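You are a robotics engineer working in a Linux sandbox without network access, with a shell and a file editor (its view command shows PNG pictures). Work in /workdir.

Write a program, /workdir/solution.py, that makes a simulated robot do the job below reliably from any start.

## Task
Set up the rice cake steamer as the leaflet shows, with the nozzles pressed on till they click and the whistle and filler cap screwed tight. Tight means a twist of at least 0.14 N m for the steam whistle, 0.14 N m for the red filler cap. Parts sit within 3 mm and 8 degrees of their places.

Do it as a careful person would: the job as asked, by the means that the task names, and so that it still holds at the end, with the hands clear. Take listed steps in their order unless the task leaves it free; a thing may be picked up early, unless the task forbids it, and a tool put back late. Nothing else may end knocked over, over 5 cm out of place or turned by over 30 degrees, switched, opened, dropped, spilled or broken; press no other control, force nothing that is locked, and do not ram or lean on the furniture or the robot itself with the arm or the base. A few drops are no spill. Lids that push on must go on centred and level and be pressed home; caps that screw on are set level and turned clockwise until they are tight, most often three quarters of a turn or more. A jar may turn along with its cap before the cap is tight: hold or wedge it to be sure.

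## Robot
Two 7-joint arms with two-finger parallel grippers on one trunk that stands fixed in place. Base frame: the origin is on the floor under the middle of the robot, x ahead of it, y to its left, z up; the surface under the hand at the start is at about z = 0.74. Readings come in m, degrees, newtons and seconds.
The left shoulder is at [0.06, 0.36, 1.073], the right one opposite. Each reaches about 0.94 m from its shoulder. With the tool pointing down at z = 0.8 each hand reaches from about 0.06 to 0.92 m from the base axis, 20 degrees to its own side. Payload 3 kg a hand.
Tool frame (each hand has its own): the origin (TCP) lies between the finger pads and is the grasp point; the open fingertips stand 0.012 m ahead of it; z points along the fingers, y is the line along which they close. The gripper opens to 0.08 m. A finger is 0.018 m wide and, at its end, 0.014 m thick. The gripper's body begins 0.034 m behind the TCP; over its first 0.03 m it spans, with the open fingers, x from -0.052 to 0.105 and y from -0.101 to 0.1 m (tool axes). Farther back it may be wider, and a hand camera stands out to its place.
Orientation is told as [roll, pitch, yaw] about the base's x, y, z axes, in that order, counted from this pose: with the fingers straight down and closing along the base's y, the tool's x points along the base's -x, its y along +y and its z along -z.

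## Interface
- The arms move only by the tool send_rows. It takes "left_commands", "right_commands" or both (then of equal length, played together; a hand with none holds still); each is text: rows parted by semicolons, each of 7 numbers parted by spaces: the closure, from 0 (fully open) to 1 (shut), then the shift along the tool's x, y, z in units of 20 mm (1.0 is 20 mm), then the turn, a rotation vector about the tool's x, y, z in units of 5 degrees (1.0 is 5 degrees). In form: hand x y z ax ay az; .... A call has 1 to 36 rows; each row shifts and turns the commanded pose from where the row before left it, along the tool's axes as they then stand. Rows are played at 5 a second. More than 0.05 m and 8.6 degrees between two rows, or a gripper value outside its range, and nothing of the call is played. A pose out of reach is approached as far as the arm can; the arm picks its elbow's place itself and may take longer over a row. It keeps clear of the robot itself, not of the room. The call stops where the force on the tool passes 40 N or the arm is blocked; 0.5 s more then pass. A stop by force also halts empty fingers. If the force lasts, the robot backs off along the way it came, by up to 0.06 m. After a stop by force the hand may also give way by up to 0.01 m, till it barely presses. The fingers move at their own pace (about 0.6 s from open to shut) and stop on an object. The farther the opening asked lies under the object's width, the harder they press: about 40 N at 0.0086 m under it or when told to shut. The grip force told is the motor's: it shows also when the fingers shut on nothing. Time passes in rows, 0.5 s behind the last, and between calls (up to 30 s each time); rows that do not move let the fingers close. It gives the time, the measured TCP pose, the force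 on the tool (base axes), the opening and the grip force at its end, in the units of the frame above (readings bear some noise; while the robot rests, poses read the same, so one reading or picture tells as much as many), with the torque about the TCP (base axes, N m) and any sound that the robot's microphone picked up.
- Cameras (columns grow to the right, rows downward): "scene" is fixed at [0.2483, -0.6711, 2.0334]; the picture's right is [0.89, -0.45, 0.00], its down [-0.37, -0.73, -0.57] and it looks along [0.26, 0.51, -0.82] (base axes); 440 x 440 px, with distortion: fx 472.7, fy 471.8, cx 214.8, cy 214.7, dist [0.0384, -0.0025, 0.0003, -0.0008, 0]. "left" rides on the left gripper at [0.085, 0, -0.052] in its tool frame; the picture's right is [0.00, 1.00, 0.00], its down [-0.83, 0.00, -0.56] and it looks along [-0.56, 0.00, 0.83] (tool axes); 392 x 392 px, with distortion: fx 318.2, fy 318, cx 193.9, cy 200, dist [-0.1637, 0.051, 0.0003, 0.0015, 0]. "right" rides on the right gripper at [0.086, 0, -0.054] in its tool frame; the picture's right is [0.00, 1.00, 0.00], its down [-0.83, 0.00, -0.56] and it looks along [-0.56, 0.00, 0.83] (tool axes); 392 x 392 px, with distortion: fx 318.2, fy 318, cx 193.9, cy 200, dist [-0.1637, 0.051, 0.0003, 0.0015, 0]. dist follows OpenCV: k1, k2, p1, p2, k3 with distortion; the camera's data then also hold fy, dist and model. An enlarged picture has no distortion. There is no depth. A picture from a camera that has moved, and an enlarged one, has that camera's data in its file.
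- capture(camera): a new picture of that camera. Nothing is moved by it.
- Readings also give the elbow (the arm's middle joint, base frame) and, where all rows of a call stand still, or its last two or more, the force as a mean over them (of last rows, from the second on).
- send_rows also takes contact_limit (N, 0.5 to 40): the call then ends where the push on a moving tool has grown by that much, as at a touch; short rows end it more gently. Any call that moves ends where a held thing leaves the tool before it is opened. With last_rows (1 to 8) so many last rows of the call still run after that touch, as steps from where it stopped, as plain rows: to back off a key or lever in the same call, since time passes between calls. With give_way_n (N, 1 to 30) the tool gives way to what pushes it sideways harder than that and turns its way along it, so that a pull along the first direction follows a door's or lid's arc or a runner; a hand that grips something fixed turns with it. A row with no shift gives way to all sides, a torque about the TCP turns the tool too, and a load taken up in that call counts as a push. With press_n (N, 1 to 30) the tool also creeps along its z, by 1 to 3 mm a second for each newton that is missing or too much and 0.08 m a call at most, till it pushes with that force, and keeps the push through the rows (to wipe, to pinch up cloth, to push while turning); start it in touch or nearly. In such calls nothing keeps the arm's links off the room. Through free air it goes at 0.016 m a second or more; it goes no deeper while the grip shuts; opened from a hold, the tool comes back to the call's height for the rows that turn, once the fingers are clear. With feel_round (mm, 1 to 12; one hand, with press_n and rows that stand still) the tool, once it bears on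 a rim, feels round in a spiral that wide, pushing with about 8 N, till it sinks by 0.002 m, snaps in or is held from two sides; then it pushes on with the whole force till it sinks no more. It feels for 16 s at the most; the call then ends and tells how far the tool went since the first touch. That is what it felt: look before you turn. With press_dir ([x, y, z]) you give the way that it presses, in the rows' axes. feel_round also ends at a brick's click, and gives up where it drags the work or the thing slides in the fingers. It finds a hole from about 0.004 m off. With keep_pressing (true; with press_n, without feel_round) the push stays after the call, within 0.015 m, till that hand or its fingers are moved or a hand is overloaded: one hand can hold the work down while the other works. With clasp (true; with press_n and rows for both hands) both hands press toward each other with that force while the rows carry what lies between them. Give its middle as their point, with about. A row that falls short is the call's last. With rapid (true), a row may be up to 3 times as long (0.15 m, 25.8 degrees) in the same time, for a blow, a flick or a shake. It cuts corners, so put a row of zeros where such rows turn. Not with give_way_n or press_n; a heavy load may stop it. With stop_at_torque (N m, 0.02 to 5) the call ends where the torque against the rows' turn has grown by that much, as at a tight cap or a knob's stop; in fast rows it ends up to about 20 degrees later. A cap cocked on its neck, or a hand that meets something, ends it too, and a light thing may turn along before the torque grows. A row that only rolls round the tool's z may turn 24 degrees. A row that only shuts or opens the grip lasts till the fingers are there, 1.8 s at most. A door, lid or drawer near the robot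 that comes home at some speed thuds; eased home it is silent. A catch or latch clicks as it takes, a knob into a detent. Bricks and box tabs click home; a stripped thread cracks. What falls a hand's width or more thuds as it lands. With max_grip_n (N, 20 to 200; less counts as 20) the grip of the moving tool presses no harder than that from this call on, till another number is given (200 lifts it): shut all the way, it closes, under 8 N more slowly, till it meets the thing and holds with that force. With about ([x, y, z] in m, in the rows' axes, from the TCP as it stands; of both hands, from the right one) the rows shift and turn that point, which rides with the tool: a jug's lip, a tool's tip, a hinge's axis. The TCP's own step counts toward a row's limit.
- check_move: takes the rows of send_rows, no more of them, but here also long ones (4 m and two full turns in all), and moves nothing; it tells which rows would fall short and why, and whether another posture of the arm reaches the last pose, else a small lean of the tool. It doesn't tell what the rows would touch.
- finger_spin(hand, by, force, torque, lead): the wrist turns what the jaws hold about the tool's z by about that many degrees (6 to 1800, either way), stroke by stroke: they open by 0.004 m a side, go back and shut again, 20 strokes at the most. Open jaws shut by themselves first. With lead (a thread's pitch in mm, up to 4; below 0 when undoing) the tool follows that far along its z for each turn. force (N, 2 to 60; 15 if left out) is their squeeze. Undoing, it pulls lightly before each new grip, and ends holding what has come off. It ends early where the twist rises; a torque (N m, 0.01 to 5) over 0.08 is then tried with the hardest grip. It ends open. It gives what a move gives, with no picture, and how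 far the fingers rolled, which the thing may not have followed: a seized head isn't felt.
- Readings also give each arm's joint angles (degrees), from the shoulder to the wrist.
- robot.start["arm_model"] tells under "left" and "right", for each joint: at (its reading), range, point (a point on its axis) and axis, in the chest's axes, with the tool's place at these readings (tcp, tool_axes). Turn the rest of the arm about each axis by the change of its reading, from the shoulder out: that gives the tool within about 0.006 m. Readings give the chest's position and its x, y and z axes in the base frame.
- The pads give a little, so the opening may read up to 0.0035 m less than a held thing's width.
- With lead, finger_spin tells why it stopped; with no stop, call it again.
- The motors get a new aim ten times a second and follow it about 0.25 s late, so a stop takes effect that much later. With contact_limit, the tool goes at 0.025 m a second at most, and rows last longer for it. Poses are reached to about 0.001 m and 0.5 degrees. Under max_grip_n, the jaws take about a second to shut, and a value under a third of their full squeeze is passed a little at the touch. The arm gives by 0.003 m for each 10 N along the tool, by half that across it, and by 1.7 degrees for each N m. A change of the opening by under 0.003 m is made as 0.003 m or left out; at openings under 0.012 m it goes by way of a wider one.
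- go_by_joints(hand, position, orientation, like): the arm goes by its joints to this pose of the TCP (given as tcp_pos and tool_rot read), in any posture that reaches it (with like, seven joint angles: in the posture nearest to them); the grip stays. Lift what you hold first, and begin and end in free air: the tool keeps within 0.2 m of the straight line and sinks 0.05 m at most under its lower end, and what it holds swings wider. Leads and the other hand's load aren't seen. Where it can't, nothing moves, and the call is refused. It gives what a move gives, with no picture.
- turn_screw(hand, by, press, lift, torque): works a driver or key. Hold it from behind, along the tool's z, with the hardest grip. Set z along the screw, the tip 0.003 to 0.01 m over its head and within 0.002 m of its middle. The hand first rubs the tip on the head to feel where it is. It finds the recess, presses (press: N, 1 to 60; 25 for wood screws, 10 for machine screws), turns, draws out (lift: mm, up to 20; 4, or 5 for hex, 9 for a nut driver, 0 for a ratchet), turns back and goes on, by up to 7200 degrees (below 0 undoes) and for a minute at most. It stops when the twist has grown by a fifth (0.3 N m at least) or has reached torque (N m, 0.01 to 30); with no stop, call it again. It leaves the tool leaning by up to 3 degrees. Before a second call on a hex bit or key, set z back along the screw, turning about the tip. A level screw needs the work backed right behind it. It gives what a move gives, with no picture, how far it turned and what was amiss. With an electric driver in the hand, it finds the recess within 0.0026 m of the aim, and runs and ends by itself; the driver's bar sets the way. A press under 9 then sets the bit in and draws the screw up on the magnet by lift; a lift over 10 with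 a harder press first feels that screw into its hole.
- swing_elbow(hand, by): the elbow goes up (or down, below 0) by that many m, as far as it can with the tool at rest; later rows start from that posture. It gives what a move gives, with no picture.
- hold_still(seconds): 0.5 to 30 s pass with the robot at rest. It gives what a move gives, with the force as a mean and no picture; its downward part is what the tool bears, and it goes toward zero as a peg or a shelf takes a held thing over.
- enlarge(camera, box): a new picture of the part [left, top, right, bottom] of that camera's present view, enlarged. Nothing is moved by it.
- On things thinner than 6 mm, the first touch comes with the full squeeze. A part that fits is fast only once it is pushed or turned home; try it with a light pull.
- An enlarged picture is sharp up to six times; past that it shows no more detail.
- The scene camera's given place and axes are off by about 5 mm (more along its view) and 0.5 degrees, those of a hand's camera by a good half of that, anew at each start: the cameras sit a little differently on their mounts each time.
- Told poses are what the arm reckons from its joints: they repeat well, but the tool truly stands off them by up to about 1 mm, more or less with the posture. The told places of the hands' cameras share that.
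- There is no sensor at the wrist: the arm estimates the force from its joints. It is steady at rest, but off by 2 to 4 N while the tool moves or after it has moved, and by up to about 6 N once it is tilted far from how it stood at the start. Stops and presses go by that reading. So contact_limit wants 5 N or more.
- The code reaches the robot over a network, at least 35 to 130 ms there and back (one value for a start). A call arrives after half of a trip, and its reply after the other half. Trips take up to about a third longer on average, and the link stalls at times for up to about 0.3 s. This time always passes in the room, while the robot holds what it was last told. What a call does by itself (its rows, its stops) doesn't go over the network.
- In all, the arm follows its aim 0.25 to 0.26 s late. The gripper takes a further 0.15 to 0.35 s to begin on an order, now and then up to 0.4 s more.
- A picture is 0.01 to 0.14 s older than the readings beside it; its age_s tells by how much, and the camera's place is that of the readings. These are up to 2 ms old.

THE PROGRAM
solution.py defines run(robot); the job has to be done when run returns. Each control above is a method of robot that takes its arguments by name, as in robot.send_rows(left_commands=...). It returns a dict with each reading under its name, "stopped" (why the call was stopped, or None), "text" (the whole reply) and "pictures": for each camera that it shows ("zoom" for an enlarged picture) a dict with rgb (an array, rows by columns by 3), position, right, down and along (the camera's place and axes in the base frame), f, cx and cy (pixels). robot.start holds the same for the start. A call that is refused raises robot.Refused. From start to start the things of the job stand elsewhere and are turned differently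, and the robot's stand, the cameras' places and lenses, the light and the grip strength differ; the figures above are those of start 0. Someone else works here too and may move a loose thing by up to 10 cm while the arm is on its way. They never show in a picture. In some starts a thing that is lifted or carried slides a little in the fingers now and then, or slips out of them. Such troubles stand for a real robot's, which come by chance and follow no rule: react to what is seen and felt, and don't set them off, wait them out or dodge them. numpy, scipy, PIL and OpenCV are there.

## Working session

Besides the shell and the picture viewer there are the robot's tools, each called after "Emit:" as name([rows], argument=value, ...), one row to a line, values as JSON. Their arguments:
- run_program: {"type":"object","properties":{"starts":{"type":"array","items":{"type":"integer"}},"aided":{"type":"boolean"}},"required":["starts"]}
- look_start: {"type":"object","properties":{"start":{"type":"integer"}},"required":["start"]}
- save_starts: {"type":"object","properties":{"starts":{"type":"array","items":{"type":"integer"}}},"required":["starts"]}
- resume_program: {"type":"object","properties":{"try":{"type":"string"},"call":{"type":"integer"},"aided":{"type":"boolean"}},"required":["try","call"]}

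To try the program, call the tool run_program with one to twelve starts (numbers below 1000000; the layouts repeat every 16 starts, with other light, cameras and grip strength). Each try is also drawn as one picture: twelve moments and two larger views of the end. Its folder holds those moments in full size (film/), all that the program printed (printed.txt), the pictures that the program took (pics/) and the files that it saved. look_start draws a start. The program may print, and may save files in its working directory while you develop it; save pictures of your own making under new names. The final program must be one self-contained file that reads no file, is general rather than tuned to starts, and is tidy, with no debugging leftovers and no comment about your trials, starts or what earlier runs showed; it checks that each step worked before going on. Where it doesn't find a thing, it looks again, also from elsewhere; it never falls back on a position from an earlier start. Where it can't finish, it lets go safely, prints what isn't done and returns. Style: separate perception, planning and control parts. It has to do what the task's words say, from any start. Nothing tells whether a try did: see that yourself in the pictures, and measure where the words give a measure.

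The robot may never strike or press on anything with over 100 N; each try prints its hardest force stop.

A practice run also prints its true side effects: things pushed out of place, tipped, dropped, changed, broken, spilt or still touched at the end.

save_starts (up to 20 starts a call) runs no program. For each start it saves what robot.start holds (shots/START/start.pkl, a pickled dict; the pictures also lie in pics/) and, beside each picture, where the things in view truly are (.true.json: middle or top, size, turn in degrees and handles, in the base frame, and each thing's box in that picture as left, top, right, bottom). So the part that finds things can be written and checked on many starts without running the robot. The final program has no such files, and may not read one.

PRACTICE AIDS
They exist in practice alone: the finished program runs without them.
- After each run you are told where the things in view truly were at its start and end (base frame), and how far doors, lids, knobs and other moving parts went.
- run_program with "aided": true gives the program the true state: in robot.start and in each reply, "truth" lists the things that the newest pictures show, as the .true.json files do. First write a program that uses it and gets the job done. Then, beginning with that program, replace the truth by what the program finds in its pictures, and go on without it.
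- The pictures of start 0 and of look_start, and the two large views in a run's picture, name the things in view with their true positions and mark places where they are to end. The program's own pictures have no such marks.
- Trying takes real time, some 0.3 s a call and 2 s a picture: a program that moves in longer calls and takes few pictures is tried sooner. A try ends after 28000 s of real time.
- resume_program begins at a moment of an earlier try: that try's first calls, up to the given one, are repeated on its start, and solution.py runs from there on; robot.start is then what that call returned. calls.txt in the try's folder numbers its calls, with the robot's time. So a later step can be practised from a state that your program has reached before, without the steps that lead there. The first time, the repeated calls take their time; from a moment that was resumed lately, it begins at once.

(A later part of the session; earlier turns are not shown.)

```bash
cd /workdir && cat src/30_find.py src/35_scene.py
```

```text
def bodies(things, *left_out):
    return [thing.body for thing in things if thing not in left_out]


def overlaps(part, things):
    """Whether the part's core lies inside one of the things, so that it can't be true."""
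    core = part.kind.shape.middle + 0.4 * (part.kind.shape.corners - part.kind.shape.middle)
    return any(shape.distance(transform(inverse(pose) @ part.pose, core)).min() < 0 for shape, pose in bodies(things))


def find_table(views):
    """The outline of the green table top."""
    points = []
    for view in views:
        green = cv2.morphologyEx(np.uint8(view.has(GREEN)), cv2.MORPH_OPEN, disc(4))
        for contour in cv2.findContours(green, cv2.RETR_EXTERNAL, cv2.CHAIN_APPROX_SIMPLE)[0]:
            if cv2.contourArea(contour) > 0.05 * green.size:
                points.extend(view.at_height(contour[:, 0], TABLE_Z)[:, :2])
    return cv2.convexHull(np.float32(points))[:, 0].astype(float) if points else None


def unblocked(view, others=()):
    blocked = sum(view.outline(*body) for body in [*view.blockers, *others])
    return cv2.dilate(blocked, disc(5)) == 0


def tint_map(tint, views, table, others, height, cell):
    """A grid of places over the table, and whether each has the tint: from -1 (no) over 0 (unseen) to 1 (yes)."""
    corner = table.min(0) - 0.05
    places = corner + cell * np.stack(np.indices(np.int32((np.ptp(table, axis=0) + 0.1) / cell)), -1)
    votes = np.zeros((*places.shape[:2], 2))
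    for view in views:
        pixels = view.project(np.dstack([places, np.full(places.shape[:2], height)]))
        layers = np.dstack([view.has(tint), unblocked(view, others)]).astype(np.uint8)
        tinted, free = np.moveaxis(sample(layers, pixels), 2, 0) * view.inside(pixels)
        votes += np.dstack([tinted * free, free])
    on_table = cv2.fillConvexPoly(np.zeros(places.shape[:2]), np.int32((table - corner) / cell)[:, ::-1].copy(), 1)
    return places, np.float32(on_table * (2 * votes[..., 0] - votes[..., 1]) / (votes[..., 1] + 0.01))


def big_guesses(kind, views, table, others, foot):
    """The poses, with the foot at that height, at which a big thing's top best covers a patch of its tint.

    The leaflet's patch has no end at the back, where its face rises.
    """
    cell, (ahead, half_x, half_y, top) = 4 * MM, np.multiply(kind.face, MM)
    places, patches = tint_map(kind.tint, views, table, others, foot + top, cell)
    offsets = cell * (np.stack(np.indices((121, 121)), -1) - 60)
    best, yaws = np.full(patches.shape, -1.0), np.zeros(patches.shape)
    for yaw in range(0, 360 if kind is LEAFLET else 180, 2):
        local = offsets @ turn(Z, yaw)[:2, :2]
        beyond = (np.abs(local) - (half_x, half_y)).max(2)
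        inside, around = beyond < 0, (beyond > 0) & (beyond < 14 * MM) & ((local[..., 0] < 0) | (kind is not LEAFLET))
        score = cv2.filter2D(patches, -1, inside / inside.sum() - around / around.sum(), borderType=cv2.BORDER_CONSTANT)
        yaws[score > best], best = yaw, np.maximum(best, score)
    for _ in range(3):
        peak = np.unravel_index(best.argmax(), best.shape)
        for yaw in yaws[peak], yaws[peak] + 180:
            yield shift(*places[peak], foot) @ turn(Z, yaw) @ shift(-ahead)
        best[length(places - places[peak]) < 0.06] = -1


def fit_big(kind, guess, views, others, search):
    """Fits a big thing to all the views. Its support is told view by view, as the cameras' places are a little off."""
    sway = 3 if kind is LID else 0
    fit = fit_edges(kind.shape, guess, views, freedom((9, 9, 0), (0, 0, 3)), search, others, 4 * MM)
    for slack in (8, 5, 3) if tilt_of(guess) > 1 else (3,):
        fit = fit_edges(kind.shape, fit.pose, views, freedom((3, 3, 3), (sway, sway, 1)), 0, others, slack * MM)
    singly = [fit_edges(kind.shape, fit.pose, [view], freedom((2, 2, 1), (0, 0, 0.3)), 0, others, 3 * MM)
              for view in views]
    count = sum(each.count for each in singly)
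    return Fit(fit.pose, sum(each.support * each.count for each in singly) / max(count, 200), count)


def shifted_guesses(kind, guesses, views, others):
    """The poses round the guesses at which most edges show, as a lid askew on the boiler makes one patch with it."""
    moves = itertools.product(guesses, range(-56, 57, 28), (-28, 0, 28), range(-18, 19, 6))
    fits = [fit_edges(kind.shape, guess @ shift(x * MM, y * MM) @ turn(Z, yaw), views, freedom((9, 9, 0), (0, 0, 3)),
                      14 * MM, others, 4 * MM) for guess, x, y, yaw in moves]
    return [fit.pose for fit in sorted(fits, key=lambda fit: -fit.support)[:4]]


def find_big(kind, views, table, others, rests):
    """A big thing that has the height over the table and the tilt of one of the rests, or None."""
    best = Fit(None)
    for rest in rests:
        guesses = list(big_guesses(kind, views, table, others, TABLE_Z + rest[2, 3]))
        if rest is LID_ON_RIM:
            guesses += shifted_guesses(kind, guesses[:2], views, others)
        for guess, search in itertools.product(guesses, (14 * MM, 0)):
            best = likeliest([best, fit_big(kind, guess @ shift(z=-rest[2, 3]) @ rest, views, others, search)])
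            if best.support > 0.85:
                break
        if best.support > 0.75:
            break
    return Thing(kind, best.pose) if best.support > 0.55 else None


@dataclass
class Spot:
    """A patch of a view that has the tint of a part."""
    view: View
    pixel: np.ndarray
    area: float
    tints: list


class PartFinder:
    """Accounts for what the views show on the table, part by part."""

    def __init__(self, views, table, things):
        self.views, self.things = views, []
        self.least_sureness = 0.6 - 0.0125 * len(views)     # the more views, the less a part can hide elsewhere
        self.unexplained = {view: unblocked(view) & self.over_table(view, table) for view in views}
        self.patterned = {view: self.patterns_on_lid(view, things) for view in views}
        for thing in things:
            self.add(thing)

    @staticmethod
    def over_table(view, table):
        places = view.at_height(np.stack(np.indices(view.size[::-1])[::-1], -1)[::8, ::8], TABLE_Z)[..., :2]
        inward = unit(np.roll(table, -1, 0) - table)[:, ::-1] * (-1, 1)
        inside = (places @ inward.T - np.sum(table * inward, 1)).min(2) > 15 * MM
        return cv2.resize(np.uint8(inside), tuple(view.size), interpolation=cv2.INTER_NEAREST) > 0

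    @staticmethod
    def patterns_on_lid(view, things):
        """Where the lid's plain top shows edges close together: no tint tells a steel part from it."""
        patterned = np.zeros(view.size[::-1], np.uint8)
        for lid in (thing for thing in things if thing.kind is LID):
            grown = disc(min(4.5 * MM / view.pixel_size(lid.middle), 14))
            plate = cv2.erode(view.outline(Shape(boxes=LID.shape.boxes[0] / MM), lid.pose), grown)
            posts = cv2.dilate(view.outline(Shape(LID.shape.cones / MM), lid.pose), grown)
            edges = cv2.morphologyEx(view.lab[..., 0], cv2.MORPH_GRADIENT, disc(1)) > 4
            patterned = cv2.morphologyEx(edges * plate * (1 - posts), cv2.MORPH_CLOSE, grown)
            patterned = cv2.morphologyEx(patterned, cv2.MORPH_OPEN, grown)
        return patterned > 0

    def add(self, thing):
        self.things.append(thing)
        for view in self.views:
            covered = cv2.dilate(view.outline(*thing.body), disc(min(3 * MM / view.pixel_size(thing.middle), 12))) > 0
            if thing.kind in BIG_THINGS:
                covered &= ~self.patterned[view]
            self.unexplained[view] &= ~covered if thing.kind is LEAFLET else ~(covered & view.has(thing.kind.tint))

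    def spots(self, view):
        tints = {kind.tint for kind in PARTS}
        pixel = view.pixel_size(view.at_height(view.size / 2, TABLE_Z))
        odd = np.uint8(self.unexplained[view] & np.any([view.has(tint) for tint in tints], 0))
        depth = cv2.distanceTransform(cv2.morphologyEx(odd, cv2.MORPH_CLOSE, disc(1.6 * MM / pixel)), cv2.DIST_L2, 5)
        labels = cv2.connectedComponents(np.uint8(depth > 2 * MM / pixel))[1]
        for label, box in enumerate(find_objects(labels), 1):
            patch = labels[box] == label
            if depth[box][patch].max() > 3.5 * MM / pixel:
                middle = np.mean(np.nonzero(patch), 1) + (box[0].start, box[1].start)
                present = [tint for tint in tints if view.has(tint)[box][patch].mean() > 0.2]
                yield Spot(view, middle[::-1], patch.sum() * pixel ** 2, present)

    def floors_under(self, spot):
        """The heights of the surfaces on which what shows at the spot may rest."""
        floors = [TABLE_Z]
        for thing in (thing for thing in self.things if thing.kind in (LID, RACK, CAP, NOZZLE)):
            top = transform(thing.pose, thing.kind.shape.corners)[:, 2].max()
            if thing.kind.face:
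                top = thing.pose[2, 3] + thing.kind.face[3] * MM
            points = np.array([spot.view.at_height(spot.pixel, top + rise) - rise * Z for rise in (0.005, 0.04)])
            near = thing.kind.shape.distance(transform(inverse(thing.pose), points)).min() < 15 * MM
            if near and min(abs(top - floor) for floor in floors) > 8 * MM:
                floors.append(top)
        return floors

    def guesses(self, spot, upright):
        """The upright, or else the tipped, parts whose outlines best cover the spot."""
        guesses = [guess for kind in self.wanted() if kind.tint in spot.tints
                   for floor in self.floors_under(spot) for tilt in kind.rests if (tilt == 0) == upright
                   for guess in self.best_bearings(spot, kind, shift(z=floor) @ resting(kind.shape, tilt))]
        guesses.sort(key=lambda guess: -guess[0])
        return [thing for score, thing in guesses[:8] if score > 0.4 * guesses[0][0] > 0]

    def best_bearings(self, spot, kind, rest):
        """The scores and parts for the two turns of the resting part that best cover the spot."""
        view, height = spot.view, transform(rest, kind.shape.middle)[2]
        centre = view.at_height(spot.pixel, height)
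        pixel = view.pixel_size(centre)
        half, play = int(1.3 * kind.shape.radius / pixel), int((0.7 * kind.shape.radius + 8 * MM) / pixel)
        corner = np.int32(spot.pixel) - half
        tinted, free, green = self.windows(view, kind, corner - play, 2 * (half + play))
        evidence, tried = np.float32(tinted * free - 0.4 * green - 0.15), []
        for bearing in range(0, 360, 15) if 1 < tilt_of(rest) < 179 else (0,):
            pose = shift(*centre[:2]) @ turn(Z, bearing) @ rest
            outline = np.float32(view.outline(kind.shape, pose, corner, 2 * half))
            _, score, _, place = cv2.minMaxLoc(cv2.matchTemplate(evidence, outline, cv2.TM_CCORR))
            pose = shift(*view.at_height(spot.pixel + place - play, height) - centre) @ pose
            if kind.shape.dots:
                shifts = 0.8 * MM * np.array(list(itertools.product(range(-8, 9), range(-8, 9), [0])))
                dots = dottedness(kind.shape, pose, view, shifts)
                score *= 0.3 + dots.max()
                pose = shift(*shifts[dots.argmax()]) @ pose if dots.max() > 0.6 else pose
            tried.append((score, Thing(kind, pose)))
        scores = np.array([score for score, _ in tried])
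        peaks = np.flatnonzero(scores >= np.max([np.roll(scores, step) for step in (-2, -1, 1, 2)], 0))
        return [tried[i] for i in peaks[np.argsort(-scores[peaks])][:2]]

    def windows(self, view, kind, corner, size):
        """In a square of the view: the pixels of the part's tint, the unexplained ones, and the table's."""
        return [cv2.warpAffine(mask.view(np.uint8), np.c_[np.eye(2), -corner], (size, size), flags=cv2.INTER_NEAREST)
                for mask in (view.has(kind.tint), self.unexplained[view], view.has(GREEN))]

    def likeness(self, kind, fit, view):
        """How much the view looks like the part at the fitted pose, from 0 to 1."""
        middle = transform(fit.pose, kind.shape.middle)
        pixel = view.pixel_size(middle)
        half = int((1.3 * kind.shape.radius + 5 * MM) / pixel)
        corner = np.int32(view.project(middle)) - half
        tinted, free, green = self.windows(view, kind, corner, 2 * half)
        away = cv2.distanceTransform(1 - view.outline(kind.shape, fit.pose, corner, 2 * half), cv2.DIST_L2, 3)
        inside, around = away == 0, (away > 1.5) & (away < 1.5 + 3 * MM / pixel)
        coloured = min(((tinted * free)[inside].sum() + 5) / (0.3 * free[inside].sum() + 5),
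                       tinted[inside].mean() / 0.08, 1)
        filled = (1 - green[inside].mean()) * coloured * fit.count / (fit.count + 5)
        dots = 0.55 + 0.6 * dottedness(kind.shape, fit.pose, view)[0] if kind.shape.dots else 1
        return np.sqrt(fit.support * filled) * (1 - (tinted * free)[around].mean()) * dots

    def confirm(self, guess, first):
        """Fits a part, guessed from one view, to all the views. Gives how sure that is, and the part."""
        def fitted(pose, view, spin=0):
            """The fit that looks most like the part, as a shiny one shows edges that are none."""
            ways = freedom((4, 4, 0), (0, 0, spin))
            tries = [fit_edges(kind.shape, pose, [view], ways, search * MM, others, slack * MM)
                     for search, slack in ((6, 2), (0, 2), (0, 0.7))]
            return max(tries, key=lambda fit: self.likeness(kind, fit, view))

        kind, others = guess.kind, bodies(self.things)
        fits = {first: fitted(guess.pose, first, 10)}
        found = Thing(kind, fits[first].pose)
        if fits[first].count < 15 or self.likeness(kind, fits[first], first) < 0.35:
            return 0, found
        for view in self.views:
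            if view is not first and view.shows(found.middle[None], others, 20)[0]:
                fits[view] = fitted(found.pose, view)
        normal, pull, rays = np.outer(Z, Z) / 4, np.zeros(3), []
        for view, fit in fits.items():
            ray = unit(found.middle - view.eye)
            rays.append((np.eye(3) - np.outer(ray, ray), fit.pose[:3, 3] - found.pose[:3, 3]))
            normal, pull = normal + rays[-1][0], pull + rays[-1][0] @ rays[-1][1]
        move = np.linalg.solve(normal, pull)
        scatter = np.mean([length(across @ (offset - move)) ** 2 for across, offset in rays]) / (8 * MM) ** 2
        likeness = np.average([self.likeness(kind, fit, view) for view, fit in fits.items()],
                              weights=[fit.count for fit in fits.values()])
        if abs(move[2]) < 4 * MM:
            move = np.linalg.solve(normal[:2, :2], pull[:2])
        return likeness * np.exp(-scatter), Thing(kind, shift(*move) @ found.pose)

    def sureness(self, guess):
        """Like confirm, for a part that is expected at a place; it starts from the nearest view that shows it."""
        for view in sorted(self.views, key=lambda view: view.pixel_size(guess.middle)):
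            if len(Trace(*guess.body, view, bodies(self.things)).points) >= 15:
                return self.confirm(guess, view)
        return 0, guess

    def wanted(self):
        return [kind for kind in PARTS if sum(thing.kind is kind for thing in self.things) < len(kind.seats)]

    def stands(self, kind):
        """The poses in which a part may sit or lean on its seat, or the pusher stand in the rack."""
        for thing in self.things:
            if thing.kind is RACK and kind is PUSHER:
                yield from (thing.pose @ shift(x * MM, 0, 4 * MM) for x in RACK_HOLES)
            if thing.kind is LID:
                seat = thing.pose @ shift(*np.multiply(kind.seats[0], MM))
                yield seat @ shift(z=kind.travel / 2 * MM)
                for lean in kind.leans if thing.bottom > TABLE_Z + 0.05 else ():
                    yield from leanings(seat, lean)

    def lying_on_rack(self, kind):
        """Poses of a wooden rod along the lines where its edges best show on the rack, from which no tint tells it."""
        rest, ways = resting(kind.shape, kind.rests[1]), freedom((5, 5, 0), (0, 0, 3))
        for rack in (thing for thing in self.things if thing.kind is RACK):
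            view = max(self.views, key=lambda view: Trace(*rack.body, view, bodies(self.things, rack)).share)
            guesses = [rack.pose @ shift(x * MM, 0, RACK.face[3] * MM) @ turn(Z, bearing) @ rest
                       for x in range(-90, 91, 30) for bearing in range(0, 180, 5)]
            fits = [fit_edges(kind.shape, guess, [view], ways, 15 * MM) for guess in guesses]
            for fit in sorted(fits, key=lambda fit: -fit.support * fit.count)[:3]:
                yield from (fit.pose @ inverse(rest) @ shift(along * MM) @ turn(Z, end) @ rest
                            for along in range(-32, 33, 8) for end in (0, 180))

    def find(self):
        """The parts that show besides the known things."""
        known = len(self.things)
        for kind, places in *((kind, self.stands) for kind in (CAP, WHISTLE, PUSHER)), (PUSHER, self.lying_on_rack):
            tried = [self.sureness(Thing(kind, pose)) for pose in places(kind)] if kind in self.wanted() else []
            sureness, part = max(tried, key=lambda each: each[0], default=(0, None))
            if sureness > 0.7:
                self.add(part)
        while self.wanted() and self.explain_spots():
            pass
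        return self.things[known:]

    def explain_spots(self):
        """Adds the parts that the spots surely are, and then the likeliest others. Tells whether there were any."""
        before, doubtful = len(self.things), []
        spots = [spot for view in self.views for spot in self.spots(view)]
        for spot in sorted(spots, key=lambda spot: (not spot.view.inside(spot.pixel, 40), -spot.area)):
            ray = spot.view.ray(spot.pixel)
            if any(length(np.cross(ray, thing.middle - spot.view.eye)) < 0.8 * thing.kind.shape.radius
                   for thing in self.things[before:]):
                continue
            for guess in (guess for upright in (True, False) for guess in self.guesses(spot, upright)):
                sureness, part = self.confirm(guess, spot.view)
                if sureness > 0.8 and not overlaps(part, self.things):
                    self.add(part)
                    break
                doubtful.append((sureness + 0.04 * (tilt_of(part.pose) < 1), part))
        sure = len(self.things)
        for sureness, part in sorted(doubtful, key=lambda each: -each[0]):
            alone = all(length(part.middle - other.middle) > 0.05 for other in self.things[sure:])
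            possible = part.kind in self.wanted() and not overlaps(part, self.things)
            if sureness > self.least_sureness and alone and possible:
                self.add(part)
        return len(self.things) > before
class Scene:
    """What is known of the table and of the things on it."""

    def __init__(self):
        self.table = None
        self.things = []
        self.mounted = {}       # (kind, seat): the thing that sits there
        self.fast = set()       # those of them that need no more pressing or screwing
        self.first_seen = {}    # kind: where its middle was

    def the(self, kind):
        return next((thing for thing in self.things if thing.kind is kind), None)

    def steamer(self):
        return [self.the(BOILER), *self.mounted.values()]

    def loose(self, *kinds):
        fixed = self.steamer() if self.mounted else [self.the(BOILER), *self.riders()]
        return [thing for thing in self.things if thing.kind in kinds and thing not in fixed]

    def riders(self):
        """The parts that show on their seats, and so may be fast to the lid."""
        return [thing for thing in self.things if thing.kind in PARTS and any(
            length((thing.pose - self.place(thing.kind, seat))[:3, 3]) < 12 * MM for seat in thing.kind.seats)]

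    def place(self, kind, seat):
        return self.the(BOILER if kind is LID else LID).pose @ shift(*np.multiply(seat, MM))

    def bearer(self, kind, seat):
        """The thing that a part goes onto."""
        nozzle = self.mounted.get((NOZZLE, (*seat[:2], FOOT)))
        return self.the(BOILER) if kind is LID else nozzle or self.the(LID)

    def ready(self, kind, seat):
        """Whether all that lies under the seat is in place."""
        under = [step for step in STEPS[:STEPS.index((kind, seat))] if step[0] is LID or step[1][:2] == seat[:2]]
        return all(map(self.done, under))

    def covered(self, kind, seat):
        return any(step in self.mounted and step[1][:2] == seat[:2] for step in STEPS[STEPS.index((kind, seat)) + 1:])

    def done(self, step):
        return self.mounted.get(step) in self.fast

    def mount(self, thing, seat, fast):
        self.mounted[thing.kind, seat] = thing
        self.things += [thing] * (thing not in self.things)
        self.fast = self.fast | {thing} if fast else self.fast - {thing}

    def levelled(self, pose):
        """The pose of a lid that is down in the boiler, at the place of this one."""
        return shift(*pose[:2, 3], self.place(*STEPS[0])[2, 3]) @ turn(Z, heading(pose[:3, 0]))

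    def note_lid(self, pose):
        """Notes the pose of the mounted lid, and whether it is still down or rides on the boiler's rim."""
        lid, level = self.the(LID), self.levelled(pose)
        down = transform(pose - level, LID.shape.corners)[:, 2].max() < 0.75 * SKIRT * MM
        self.move(lid, pose)
        lid.pose = level if down else pose
        self.mount(lid, *LID.seats, down)

    def topmost(self, thing):
        """The loose part that lies on the thing, or else the thing itself."""
        return next((other for other in self.loose(*PARTS)
                     if other.bottom > thing.bottom + 5 * MM and gap(other, [thing.body]) < 5 * MM), thing)

    def move(self, thing, pose):
        """Notes a thing's new pose. What belongs to the steamer slides as one."""
        if thing not in self.steamer():
            thing.pose = pose
            return
        spin = turn(Z, heading(pose[:3, 0]) - heading(thing.pose[:3, 0]))
        change = shift(*pose[:2, 3]) @ spin @ shift(*-thing.pose[:2, 3])
        for each in self.steamer():
            each.pose = change @ each.pose

    def glimpse(self, thing, pose):
        """Notes a pose that was seen from afar: not its height, and for the steamer only a clear change."""
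        if thing.bottom < TABLE_Z + 3 * MM:
            pose = shift(z=TABLE_Z - Thing(thing.kind, pose).bottom) @ pose
        else:
            pose = shift(z=thing.pose[2, 3] - pose[2, 3]) @ pose
        if thing not in self.mounted.values():
            thing.pose = pose
        elif thing.distance_to(pose) > 5 * MM:
            self.move(thing, pose)

    def missing(self):
        return [kind for kind in (*BIG_THINGS, *PARTS)
                if sum(thing.kind is kind for thing in self.things) < max(len(kind.seats), 1)]

    def survey(self, views):
        """Finds all things anew in views of the whole table."""
        self.table = find_table(views) if self.table is None else self.table
        if self.table is None:
            return
        found = self.find_steamer(views) if self.mounted else []
        for kind in 2 * BIG_THINGS:     # twice, as each shows more clearly once its neighbours are known
            if not any(thing.kind is kind for thing in found):
                rests = LID_RESTS if kind is LID else [np.eye(4)]
                found += filter(None, [find_big(kind, views, self.table, bodies(found), rests)])
        boiler, self.things = self.the(BOILER), found
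        if boiler and not self.the(BOILER) and self.the(LID) and self.the(LID).bottom > TABLE_Z + 0.05:
            found.append(boiler)        # hidden under the lid
        self.things = found + PartFinder(views, self.table, found).find()
        for thing in self.things:
            self.glimpse(thing, thing.pose)
            self.first_seen.setdefault(thing.kind, thing.middle)

    def find_steamer(self, views):
        """The things of the steamer, brought up to date. If the lid has come off the boiler, nothing is mounted."""
        lid, rests = self.the(LID), [shift(z=LID.seats[0][2] * MM), *LID_RESTS]
        fit = locate(lid, views, bodies(self.steamer(), lid))
        seen = fit if fit.support > 0.5 else find_big(LID, views, self.table, [], rests)
        if seen and seen is not fit and abs(seen.pose - self.levelled(seen.pose))[2, 3] > 0.75 * SKIRT * MM:
            if lid.distance_to(seen.pose) > 12 * MM:
                self.mounted = {}
                return []
        if seen:
            self.glimpse(lid, seen.pose)
        return self.steamer()

    def refresh(self, view):
        """Corrects the places of the things in a near view. Gives those that are not where they were."""
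        gone = []
        for thing in [self.the(LID), *self.loose(RACK, *PARTS)] + [self.the(BOILER)] * (not self.mounted):
            others = bodies(self.things, thing)
            if Trace(*thing.body, view, others).share > 0.7:
                fit = locate(thing, [view], others)
                if fit.support > 0.35:
                    self.glimpse(thing, fit.pose)
                else:
                    gone.append(thing)
        return gone
```

```bash
cd /workdir && cat src/40_reach.py src/42_plan.py
```

```text
# ======================================================================================================
# Planning
# ======================================================================================================

class Chain:
    """The kinematics of one arm."""
    EASY_POSTURE = np.array([0, 20, 0, 115, 0, 45, 0.0])

    def __init__(self, start, side):
        model = start['arm_model'][side]
        chest, tool = shift(*start['chest position']), shift(*model['tcp'])
        chest[:3, :3], tool[:3, :3] = np.transpose(start['chest axes']), np.transpose(model['tool_axes'])
        self.tool = chest @ tool
        self.points = transform(chest, model['point'])
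        self.axes = unit(np.array(model['axis']) @ chest[:3, :3].T)
        self.zero = np.array(model['at'])
        self.low, self.high = np.transpose(model['range'])
        self.shoulder = self.points[0]
        self.sense = -np.sign(self.axes[0, 2])
        self.other_hand = next(pose[:2, 3] for other, pose in PARKED.items() if other != side)

    def forward(self, angles):
        """For rows of joint angles: the tool's poses, and the joints' places and axes."""
        frames = np.tile(np.eye(4), (len(angles), 1, 1))
        step, points, axes = frames.copy(), [], []
        for point, axis, angle in zip(self.points, self.axes, np.radians(angles - self.zero).T):
            points.append(frames[:, :3, :3] @ point + frames[:, :3, 3])
            axes.append(frames[:, :3, :3] @ axis)
            step[:, :3, :3] = Rotation.from_rotvec(angle[:, None] * axis).as_matrix()
            step[:, :3, 3] = point - step[:, :3, :3] @ point
            frames = frames @ step
        return frames @ self.tool, np.stack(points, 1), np.stack(axes, 1)

    def lean_and_yaw(self, pose):
        """The tool's lean from straight down (a rotation vector), and its yaw within the wrist's travel."""
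        lean = unit(np.cross(-Z, pose[:3, 2])) * np.radians(angle_between(-Z, pose[:3, 2]))
        yaw = heading(-Rotation.from_rotvec(-lean).apply(pose[:3, 0]))
        middle = heading(pose[:3, 3] - self.shoulder) + self.sense * (self.low[6] + self.high[6]) / 2
        return lean, middle + wrap(yaw - middle)

    def postures(self, poses):
        """For each pose: the joint angles that reach it with the elbow up (nan if none do), and the middles of the
        balls that then cover the wrist and the forearm, which bulges toward the other arm."""
        easy = np.tile(self.EASY_POSTURE, (len(poses), 1))
        for row, pose in zip(easy, poses):
            bearing = heading(pose[:3, 3] - self.shoulder)
            row[[0, 6]] = self.sense * np.array([-bearing, self.lean_and_yaw(pose)[1] - bearing])
        angles = easy.copy()
        for _ in range(18):
            tools, points, axes = self.forward(angles)
            spin = Rotation.from_matrix(poses[:, :3, :3] @ tools[:, :3, :3].transpose(0, 2, 1)).as_rotvec()
            error = np.c_[poses[:, :3, 3] - tools[:, :3, 3], 0.3 * spin]
            slopes = np.concatenate([np.cross(axes, tools[:, None, :3, 3] - points), 0.3 * axes], 2)
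            normal = slopes.transpose(0, 2, 1) @ slopes + (1e-4 + 0.02 * length(error))[:, None, None] * np.eye(6)
            step = np.degrees(slopes @ np.linalg.solve(normal, error[..., None]))[..., 0]
            angles += step / np.maximum(1, np.abs(step).max(1, keepdims=True) / 25)
        angles[length(error) > 0.5 * MM] = np.nan
        elbow, wrist, bulge = points[:, 3], points[:, 4], -0.075 * self.sense * axes[:, 5]
        balls = [wrist + share * (elbow - wrist) + out * bulge for share in (0, 0.15, 0.3, 0.5) for out in (0, 1)]
        balls.append((wrist + tools[:, :3, 3] - 0.207 * tools[:, :3, 2]) / 2)
        return angles, np.stack(balls, 1)

    def between(self, start, end, step=0.045, turn_step=8.0):
        """Poses along a straight line, turning the way round that the wrist can follow."""
        (lean0, yaw0), (lean1, yaw1) = self.lean_and_yaw(start), self.lean_and_yaw(end)
        turned = abs(yaw1 - yaw0) + np.degrees(length(lean1 - lean0))
        count = 1 + int(max(length(end[:3, 3] - start[:3, 3]) / step, turned / turn_step))
        return [nudged(turn(Z, yaw0 + s * (yaw1 - yaw0)) @ FINGERS_DOWN,
                       np.r_[start[:3, 3] + s * (end[:3, 3] - start[:3, 3]), lean0 + s * (lean1 - lean0)])
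                for s in np.arange(1, count + 1) / count]


class Relief:
    """The heights of all that stands on the table. What lies over them can be reached from straight above."""
    CORNER, CELLS = np.array([-0.1, -1.0]), (1400, 2100)
    MARGINS = (1, 2, 4, 7, 12)      # mm of room to the side, as the cells are 1 mm wide

    def __init__(self, table, things):
        heights = np.full(self.CELLS, 1000, np.int16)
        cv2.fillConvexPoly(heights, self.polygon(table), 0)
        cv2.polylines(heights, [self.polygon(table)], True, 0, 260)
        heights[:int((table[:, 0].min() - self.CORNER[0]) / MM)] = 0
        hulls = [transform(thing.pose, hull) for thing in things for hull in thing.kind.shape.hulls]
        for hull in sorted(hulls, key=lambda hull: hull[:, 2].max()):
            cv2.fillConvexPoly(heights, self.polygon(hull), round((hull[:, 2].max() - TABLE_Z) / MM))
        self.table = table
        self.layers = [cv2.dilate(heights, disc(margin)) for margin in self.MARGINS]

    def polygon(self, points):
        return cv2.convexHull(np.int32(np.rint((points[:, :2] - self.CORNER) / MM))[:, ::-1].copy())

    def height_over(self, points, layer=-1):
        cells = np.clip(np.rint((points[..., :2] - self.CORNER) / MM).astype(int), 0, np.subtract(self.CELLS, 1))
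        return points[..., 2] - TABLE_Z - MM * self.layers[layer][cells[..., 0], cells[..., 1]]

    def room(self, points):
        """How many mm the points could go to any side without meeting something."""
        for layer in reversed(range(len(self.MARGINS))):
            points = points[self.height_over(points, layer) < 0]
            if not len(points):
                return self.MARGINS[layer]
        return 0

    def free_spots(self, chains, radius, count=5):
        """The best places on the table for a thing of that radius: roomy ones that both arms reach with ease."""
        free = np.uint8(self.layers[0][::10, ::10] == 0)
        free &= cv2.fillConvexPoly(np.zeros_like(free), self.polygon(self.table) // 10, 1)
        room = cv2.distanceTransform(free, cv2.DIST_L2, 5) * 10 * MM
        places = self.CORNER + np.stack(np.indices(room.shape), -1) * 10 * MM
        arms = sum(np.abs(length(places - chain.shoulder[:2]) - 0.53) < 0.2 for chain in chains)
        worth = (np.minimum(room, radius + 0.1) + 0.1 * places[..., 0] + 0.08 * arms) * (arms > 0) * (room > 0.04)
        spots = []
        while len(spots) < count and worth.max() > 0:
            spots.append(places.reshape(-1, 2)[worth.argmax()])
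            worth[length(places - spots[-1]) < 0.08] = 0
        return spots


@functools.lru_cache(maxsize=32)
def hand_points(opening):
    return np.vstack([Shape(boxes=finger_boxes(opening)).surface(3 * MM), GRIPPER_BODY.surface(9 * MM)])


def arm_points(balls):
    return np.vstack(balls[:, None] + WRIST_BALL)


def pose_costs(chains, relief, poses, openings):
    """How awkward it is for each arm (rows) to bring its hand down to each pose (columns); inf where it can't."""
    costs = np.full((len(chains), len(poses)), np.inf)
    rooms = [relief.room(transform(pose, points[::16])) and relief.room(transform(pose, points))
             for pose, points in zip(poses, map(hand_points, np.broadcast_to(openings, len(poses))))]
    clear = np.flatnonzero(rooms)
    for row, chain in zip(costs, chains) if len(clear) else ():
        for i, angles, balls in zip(clear, *chain.postures(np.array(poses)[clear])):
            spare = min(np.min(angles - chain.low), np.min(chain.high - angles), angles[3] - 25)
            lean = angle_between(poses[i][:3, 2], -Z)
            apart = length(np.vstack([balls, poses[i][:3, 3]])[:, :2] - chain.other_hand).min()
            if spare > 12 and balls[0, 0] > 0.18 and lean < 76 and apart > 0.22:
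                room = min(rooms[i], relief.room(arm_points(balls)))
                row[i] = 12 / room + 25 / spare + lean / 12 if room else np.inf
    return costs


def route(chain, relief, start, end, points, step=0.045):
    """Tool poses up from the start, over all that is between and down to the end, for a tool with these points."""
    across = [start, *chain.between(start, end, step / 3.1, 2.6)]
    needed = [pose[2, 3] + 0.025 - relief.height_over(np.vstack([transform(pose, points), arm_points(balls)])).min()
              for pose, balls in zip(across, chain.postures(np.array(across))[1])]
    needed = np.minimum(needed, TABLE_Z + 0.45)
    needed = np.maximum(maximum_filter1d(needed, 11, mode='nearest'), [pose[2, 3] for pose in across])
    heights = np.minimum(np.maximum.accumulate(needed), np.maximum.accumulate(needed[::-1])[::-1])
    raised = [shift(z=height - pose[2, 3]) @ pose for pose, height in zip(across, heights)]
    stops = [start, *raised[:-1:3], raised[-1], end]
    return [pose for a, b in zip(stops, stops[1:]) if not np.allclose(a, b) for pose in chain.between(a, b, step)]
@dataclass
class Grasp:
    tool: np.ndarray
    hold: np.ndarray    # the thing's pose in the tool's frame
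    width: float        # of the thing between the shut pads
    opening: float      # of the fingers on their way down
    cost: float
    side: str = ''


@dataclass
class Transfer:
    thing: Thing = None
    grasp: Grasp = None
    goals: tuple = ()   # the thing's poses that would do, the easiest first
    cost: float = np.inf
    ending: str = 'set down'    # or 'mount', or 'slide' for a thing that is not lifted


PLAY = 9 * MM       # how much wider than a thing the fingers open
SPINS = range(0, 360, 15)
# Ever more thorough searches for a grasp. Each tries turns round the thing, leans of the hand, shifts (mm) of
# the pads off the thing's axis, and slopes of the line along which the fingers close.
SEARCHES = ((SPINS, (0, -8, 8, -16, 16, -26, 26, -38, 38, 46, 54), (0,), (0,)),
            (np.arange(0, 360, 7.5), range(-40, 56, 5), (0, -3.5, 3.5), (0,)),
            (np.arange(0, 360, 7.5), range(-30, 51, 8), (0, -3.5, 3.5), (-8, 8)))


def tool_at(point, closing, lean, offset, width, floor):
    """The tool with its pads round the point, or as near as the floor lets the fingertips."""
    up = unit(Z - closing * closing[2])
    tool = shift(*point)
    tool[:3, :3] = np.c_[np.cross(closing, up), closing, up]
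    tool = tool @ FINGERS_DOWN @ shift(offset * MM) @ turn(Y, lean) @ shift(z=-PAD_MIDDLE)
    lowest = tool[2, 3] - np.abs(tool[2, :3]) @ (9 * MM, (width + PLAY) / 2 + 14 * MM, 12.3 * MM)
    return shift(z=max(floor + 2.5 * MM - lowest, 0)) @ tool


def grip_lines(thing, spins):
    """The level lines along which the fingers can close on the thing: across its axis, or from end to end.

    Each is (the thing's pose, spun to match; point; direction; width; cost).
    """
    kind, pose = thing.kind, thing.pose
    level = np.cross(Z, pose[:3, 2])
    if length(level) > (0.25 if kind is LID else 0.1):
        spins = heading(level @ pose[:3, :3]) + np.array([-90, 90])
    for spin in spins:
        spun = pose @ shift(*np.multiply(kind.grip_axis, MM)) @ turn(Z, spin)
        for rank, (height, width) in enumerate(np.multiply(kind.grips, MM)):
            cost = 2 * abs(np.sin(np.radians(spin))) if kind is LID else rank
            yield pose if kind is LID else spun, transform(spun, height * Z), spun[:3, 1], width, cost
        along = np.cross(spun[:3, 1], Z)
        ends = (transform(pose, kind.shape.corners) - thing.middle) @ along
        if abs(tilt_of(pose) - 90) < 12 and np.ptp(ends) + PLAY < FULL_OPENING + 2 * MM:
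            middle = thing.middle + along * (ends.min() + ends.max()) / 2
            for angle in (0, -45, 45) if kind.bore else (0,):       # a hollow part is held by its wall
                wall = transform(turn(along, angle), (kind.bore[0] + 1 if kind.bore else 0) * MM * Z)
                yield spun, middle + wall, along, round(np.ptp(ends), 4), 3 + abs(angle) / 45


def grasps(thing, spins=SPINS, leans=(0,), offsets=(0,), slopes=(0,)):
    """The ways to take the thing, with the hand leaning about the line along which its fingers close.

    On a lying rod they may close aslant, as they swing it square.
    """
    shape = thing.kind.shape
    surface = transform(thing.pose, shape.surface(3 * MM))
    floor = thing.bottom
    for line, lean, offset in itertools.product(grip_lines(thing, spins), leans, offsets):
        pose, point, closing, width, cost = line
        tool, opening = tool_at(point, closing, lean, offset, width, floor), min(width + PLAY, FULL_OPENING)
        hold = inverse(tool) @ pose
        if point[2] < floor + 4.5 * MM or not hand_clears(thing.kind, tuple(np.round(hold, 4).flat), width):
            continue
        rod = tilt_of(pose) > 75 and shape.radius > 1.6 * width
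        for slant, slope in itertools.product((0, -20, 20, -35, 35, -50, 50) if rod else (0,), slopes):
            if slant or slope:
                skewed = unit(transform(turn(Z, slant), closing) + np.radians(slope) * Z)
                tool = tool_at(point, skewed, lean, offset, width, floor)
                near = transform(inverse(tool), surface)
                reach = np.abs(near[np.abs(near @ np.cross(tool[2, :3], Y)) < 16 * MM, 1]).max()
                opening = np.ceil((2 * reach + PLAY) / 0.002) * 0.002
            if opening <= FULL_OPENING and pads_cover(transform(inverse(tool), surface), width):
                yield Grasp(tool, hold, width, opening, cost + abs(slant) / 9 + abs(offset) / 3 + abs(slope) / 2)


def pads_cover(points, width):
    """Whether a thing with these points (in the tool's frame) has its full width well inside the pads' edges."""
    inside = points[(np.abs(points[:, 0]) < 7 * MM) & (np.abs(points[:, 2] - 2.5 * MM) < 5.7 * MM), 1]
    return len(inside) > 0 and np.ptp(inside) > 0.9 * width


@functools.lru_cache(maxsize=256)
def hand_clears(kind, hold, width):
    """Whether the hand touches the thing that it holds with nothing but its pads."""
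    points = transform(inverse(np.reshape(hold, (4, 4))), hand_points(width + 2 * MM))
    near = length(points - kind.shape.middle) < kind.shape.radius + 5 * MM
    return np.all(kind.shape.distance(points[near]) > 0.5 * MM)


def come_to_rest(kind, pose):
    """The pose that a thing takes when it is let go on the table in this one."""
    if tilt_of(pose) <= kind.sway + 1:
        return shift(*pose[:2, 3], TABLE_Z) @ turn(Z, heading(pose[:3, 0]))
    settling = min((rest - tilt_of(pose) for rest in kind.rests), key=abs)
    pose = nudged(pose, np.r_[0, 0, 0, np.radians(settling) * unit(np.cross(Z, pose[:3, 2]))])
    return shift(z=TABLE_Z - Thing(kind, pose).bottom) @ pose


def cheapest(choices, default=Transfer()):
    return min(choices, key=lambda choice: choice.cost, default=default)


class Planner:
    """Chooses what is carried next, by which hand and in which grasp."""
    EASY = 4.5      # the cost up to which a grasp needs no second thought
    DETOUR = 3      # the cost of setting something down on the way
    LONG_WAY = 30   # the cost of a way to the seat that needs more than one such detour
    SLIDE = 0.03    # how far the steamer is slid to make room
    DROP = 6 * MM   # how far over the table a low thing may be let go, if the fingertips touch first

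    def __init__(self, chains, scene):
        self.chains, self.scene = chains, scene
        self.shunned = []       # tool poses that have led to trouble

    def costs(self, sides, relief, poses, openings):
        """The poses' costs for each of the arms, raised where a like pose has led to trouble."""
        alike = [sum(np.allclose(pose, other, atol=(0.35, 0.35, 0.35, 0.015)) for other in self.shunned)
                 for pose in poses]
        return pose_costs([self.chains[side] for side in sides], relief, poses, openings) + 1.5 * np.array(alike)

    def relief(self, *left_out):
        return Relief(self.scene.table, [thing for thing in self.scene.things if thing not in left_out])

    def picks(self, thing, relief):
        """The grasps that an arm has room for, the easiest first."""
        picks = []
        for search in SEARCHES:
            options = list(grasps(thing, *search))
            costs = self.costs(self.chains, relief, [g.tool for g in options], [g.opening for g in options])
            picks += [replace(grasp, side=side, cost=grasp.cost + cost) for side, row in zip(self.chains, costs)
                      for grasp, cost in zip(options, row) if cost < np.inf]
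            if sum(pick.cost < self.EASY or search is not SEARCHES[0] for pick in picks) > 3:
                break
        return sorted(picks, key=lambda pick: pick.cost)

    def put(self, thing, grasp, goals, relief):
        """The transfer of a thing that is held in this grasp."""
        tools = [goal @ inverse(grasp.hold) for goal in goals]
        costs = self.costs([grasp.side], relief, tools, grasp.width + PLAY)[0]
        return Transfer(thing, grasp, [goals[i] for i in np.argsort(costs)], grasp.cost + costs.min(initial=np.inf))

    def transfer(self, thing, picks, goals, relief):
        """The easiest way to bring a thing to one of the goals."""
        best, tried = Transfer(), set()
        for grasp in itertools.takewhile(lambda grasp: grasp.cost + 1 < best.cost, picks):
            hold = (grasp.side, *np.round(grasp.hold, 3).flat)
            if hold not in tried:
                tried.add(hold)
                best = cheapest([best, self.put(thing, grasp, goals, relief)])
        return best

    def grasp_in_place(self, kind, pose, relief):
        """The easiest grasp from straight above of a part on its seat, or None."""
        options = [grasp for grasp in grasps(Thing(kind, pose)) if not grasp.cost]
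        costs = self.costs(self.chains, relief, [g.tool for g in options], options[0].opening)
        return cheapest([replace(grasp, side=side, cost=cost) for side, row in zip(self.chains, costs)
                         for grasp, cost in zip(options, row) if cost < np.inf], None)

    def first_in_reach(self, side, poses, opening, *left_out):
        costs = pose_costs([self.chains[side]], self.relief(*left_out), poses, opening)[0]
        return next((pose for pose, cost in zip(poses, costs) if cost < np.inf), poses[-1])

    def vantage(self, grasp):
        """A pose from which the hand's camera overlooks the place of the grasp: a high, upright one if that can be."""
        yaw = self.chains[grasp.side].lean_and_yaw(grasp.tool)[1]
        upright = shift(*grasp.tool[:3, 3]) @ turn(Z, yaw) @ FINGERS_DOWN
        poses = [shift(z=height) @ pose for height in (0.16, 0.11, 0.06) for pose in (upright, grasp.tool)]
        return self.first_in_reach(grasp.side, poses, FULL_OPENING)

    def hover(self, thing, grasp, tool):
        """A pose over that of the tool, from which the camera sees both the held part and its seat."""
        height = (thing.kind.sinks + (85 if thing.kind is LID else 35)) * MM
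        poses = [shift(*-back * tool[:2, 2], height) @ tool for back in (0.05, 0)]
        return self.first_in_reach(grasp.side, poses, grasp.width, thing)

    def over_steamer(self):
        """The arm and the pose from which a hand's camera looks down on all the seats."""
        lid = self.scene.the(LID).pose
        poses = [lid @ turn(Z, spin) @ shift(0.04, 0, 0.27) @ turn(Y, 20) @ FINGERS_DOWN for spin in SPINS]
        costs = self.costs(self.chains, self.relief(), poses, FULL_OPENING)
        arm, best = np.unravel_index(costs.argmin(), costs.shape)
        return list(self.chains)[arm], poses[best]

    def seat_goals(self, kind, seat):
        """The poses of a part on its seat. The lid goes on so that its two threads can be reached."""
        place = self.scene.place(kind, seat)
        if kind is not LID:
            return [place @ turn(Z, spin) for spin in SPINS]
        goals, relief = [place, place @ turn(Z, 180)], self.relief(self.scene.the(LID))
        return [goal for goal in goals
                if all(self.grasp_in_place(part, goal @ shift(*np.multiply(part.seats[0], MM)), relief)
                       for part in (CAP, WHISTLE))] or goals

    def table_goals(self, kind, tilt, relief):
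        """Poses of a tilted thing at free places. A thing that stays lying is laid so that it can be stood up."""
        rest = shift(z=TABLE_Z + self.DROP * (kind is CAP or abs(tilt) > kind.sway)) @ resting(kind.shape, tilt)
        spots, surface = relief.free_spots(self.chains.values(), kind.shape.radius), kind.shape.surface(6 * MM)
        goals = [shift(*spot) @ turn(Z, bearing) @ rest for spot in spots for bearing in SPINS[::2]]
        goals = [goal for goal in goals if relief.room(transform(goal, surface) + MM * Z) > 7]
        righting = [grasp for grasp in grasps(Thing(kind, rest), leans=(-26,)) if grasp.hold[2, 2] < 0.2]
        if abs(tilt) <= kind.sway or not goals or not righting:
            return goals
        grasp = min(righting, key=lambda grasp: grasp.cost + grasp.hold[2, 2])
        tools = [goal @ inverse(rest) @ grasp.tool for goal in goals]
        costs = self.costs(self.chains, relief, tools, grasp.opening).min(0)
        return [goal for goal, cost in zip(goals, costs) if cost <= costs.min() + 1]

    def staging(self, thing, picks, relief):
        """A transfer to a free place on the table, where the thing then stands as nearly upright as can be."""
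        kind = thing.kind
        standing = [np.linspace(-kind.sway, kind.sway, 5 if kind.sway > 20 else 3)] if kind.sway else []
        lying = [(-tilt, tilt) for rest in kind.rests[1:] for tilt in (rest, rest + 8)]
        for tilts in standing + lying if picks else ():
            options = [self.transfer(thing, picks, self.table_goals(kind, tilt, relief), relief) for tilt in tilts]
            best = cheapest(replace(option, cost=option.cost + 2 * bool(tilt)) for option, tilt in zip(options, tilts))
            if best.thing:
                return best
        return Transfer()

    def laying_down(self, thing, grasp, goals):
        """A transfer of a held thing to the table: to one of the goals, else as for staging, else at any tilt."""
        relief = self.relief(thing)
        best = self.transfer(thing, [grasp], goals, relief)
        best = best if best.thing else self.staging(thing, [grasp], relief)
        return best if best.thing else cheapest(
            self.transfer(thing, [grasp], self.table_goals(thing.kind, tilt, relief), relief) for tilt in SPINS)

    def relief_round(self, thing, seat, *ignored):
        """The relief for bringing a thing to the seat. The fingers may touch the nozzle that it goes onto."""
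        bearer = self.scene.bearer(thing.kind, seat)
        return self.relief(thing, *ignored, bearer if bearer.kind is NOZZLE else None)

    def mounting(self, thing, grasp, seat):
        """The transfer of a held part to its seat."""
        return self.put(thing, grasp, self.seat_goals(thing.kind, seat), self.relief_round(thing, seat))

    def toward_seat(self, thing, seat, ignored=()):
        """The first transfer on the thing's easiest way to the seat, with the cost of the whole way.

        A lying part with two like ends is stood up first, so that it can be seen which end is up, and a lid that
        hides the boiler is taken off. A part that can only be taken awkwardly is better set down and taken again,
        as it may lie askew in the fingers.
        """
        kind, relief = thing.kind, self.relief_round(thing, seat, *ignored)
        picks, goals = self.picks(thing, relief), self.seat_goals(kind, seat)
        doubtful = thing.bottom > TABLE_Z + 0.05 if kind is LID else kind.bore and tilt_of(thing.pose) > 45
        direct = Transfer() if doubtful else replace(self.transfer(thing, picks, goals, relief), ending='mount')
        if direct.thing and direct.grasp.cost > 2 * self.EASY:
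            direct.cost += direct.grasp.cost - self.EASY
        staging = Transfer() if direct.cost < 2 * self.EASY else self.staging(thing, picks, relief)
        if staging.thing:
            staged = Thing(kind, come_to_rest(kind, staging.goals[0]))
            onward = self.transfer(staged, self.picks(staged, relief), goals, relief).cost
            righted = tilt_of(staged.pose) < tilt_of(thing.pose) - 20
            freed = length(staged.middle - thing.middle) > 0.05
            staging.cost += self.DETOUR + min(onward, self.LONG_WAY + (0 if righted else 10 if freed else np.inf))
        return cheapest([direct, staging])

    def clearing(self, thing, seat):
        """A transfer that takes one of the parts which hem the thing in to a free place. The pusher goes last."""
        near = [other for other in self.scene.loose(*PARTS) if 0 < length(other.middle - thing.middle) < 0.5]
        for movable in [other for other in near if other.kind is not PUSHER], near:
            while movable and (wish := self.toward_seat(thing, seat, movable)).thing:
                limb = self.limb_points(wish.grasp)
                in_way = [other for other in movable if Relief(self.scene.table, [other]).room(limb) < 7]
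                transfer = cheapest(map(self.aside, in_way))
                if transfer.thing or not in_way:
                    return replace(transfer, cost=transfer.cost + self.DETOUR + wish.cost)
                movable = [other for other in movable if other not in in_way]
        return Transfer()

    def limb_points(self, grasp):
        balls = self.chains[grasp.side].postures(grasp.tool[None])[1][0]
        return np.vstack([transform(grasp.tool, hand_points(grasp.opening)), arm_points(balls)])

    def aside(self, thing):
        thing = self.scene.topmost(thing)
        relief = self.relief(thing)
        return self.staging(thing, self.picks(thing, relief), relief)

    def sliding(self, thing):
        """A transfer that slides the steamer, by the lid's knob, a little away from a thing that it hems in."""
        scene = self.scene
        lid, boiler, relief = scene.the(LID), scene.the(BOILER), self.relief(thing, *scene.steamer())
        walls = transform(boiler.pose, BOILER.shape.surface(6 * MM))
        if not scene.mounted or thing.bottom > lid.bottom or length(walls - thing.middle).min() > 0.1:
            return Transfer()
        away = heading(walls[length(walls - thing.middle).argmin()] - thing.middle)
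        moves = [shift(*transform(turn(Z, away + aside), self.SLIDE * X)) for aside in (0, -25, 25, -50, 50)]
        goals = [move @ lid.pose for move in moves if relief.room(transform(move, walls) + 3 * MM * Z) > 1
                 and length(transform(move, boiler.middle) - scene.first_seen[BOILER]) < 1.4 * self.SLIDE]
        return replace(self.transfer(lid, self.picks(lid, self.relief(lid)), goals[:1], relief), ending='slide')

    def settling(self):
        """A transfer that slides a lid which rides on the boiler's rim toward its low side, where it drops in."""
        lid, relief = self.scene.the(LID), self.relief(*self.scene.steamer())
        goal = shift(*self.SLIDE / 2 * unit(lid.pose[:2, 2])) @ lid.pose
        return replace(self.transfer(lid, self.picks(lid, self.relief(lid)), [goal], relief), ending='slide')

    def next_transfer(self, things, seat):
        """What to carry next so that one of the things gets to the seat. What lies loose on the lid goes first."""
        strays = [thing for thing in self.scene.loose(*PARTS) if thing.bottom > TABLE_Z + 0.06]
        best = cheapest(self.toward_seat(stray, seat) if stray.kind is things[0].kind else self.aside(stray)
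                        for stray in strays)
        if best.thing:
            return best
        bare = [thing for thing in things if self.scene.topmost(thing) is thing]
        best = cheapest(self.toward_seat(thing, seat) for thing in bare) if bare else self.aside(things[0])
        if best.cost > self.LONG_WAY or best.grasp.cost > self.EASY + self.DETOUR:
            best = cheapest([best, *(self.clearing(thing, seat) for thing in bare)])
        return best if best.thing else self.sliding(things[0])


def post(x, y, lean, yaw=0):
    return shift(x, y, TABLE_Z + 0.43) @ turn(Z, yaw) @ turn(Y, lean) @ FINGERS_DOWN


# Tool poses from which the hands' cameras see the whole table between them, and where an idle hand waits.
LOOKOUTS = {'left': [post(0.48, 0.24, 30), post(0.67, 0.22, 15), post(0.68, 0.54, 15), post(0.48, 0.55, 30)],
            'right': [post(0.48, -0.08, 30), post(0.65, -0.10, 15), post(0.68, -0.40, 15), post(0.48, -0.40, 30)]}
OTHER_LOOKOUTS = {
    'left': [post(0.36, 0.30, 32), post(0.76, 0.34, 0), post(0.72, 0.62, 0, 25), post(0.45, 0.66, 30, 30)],
    'right': [post(0.36, -0.05, 32), post(0.66, 0.02, 0), post(0.76, -0.28, 0), post(0.38, -0.35, 32, -20)]}
PARKED = {'left': post(0.36, 0.50, 10), 'right': post(0.36, -0.40, 10)}
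```

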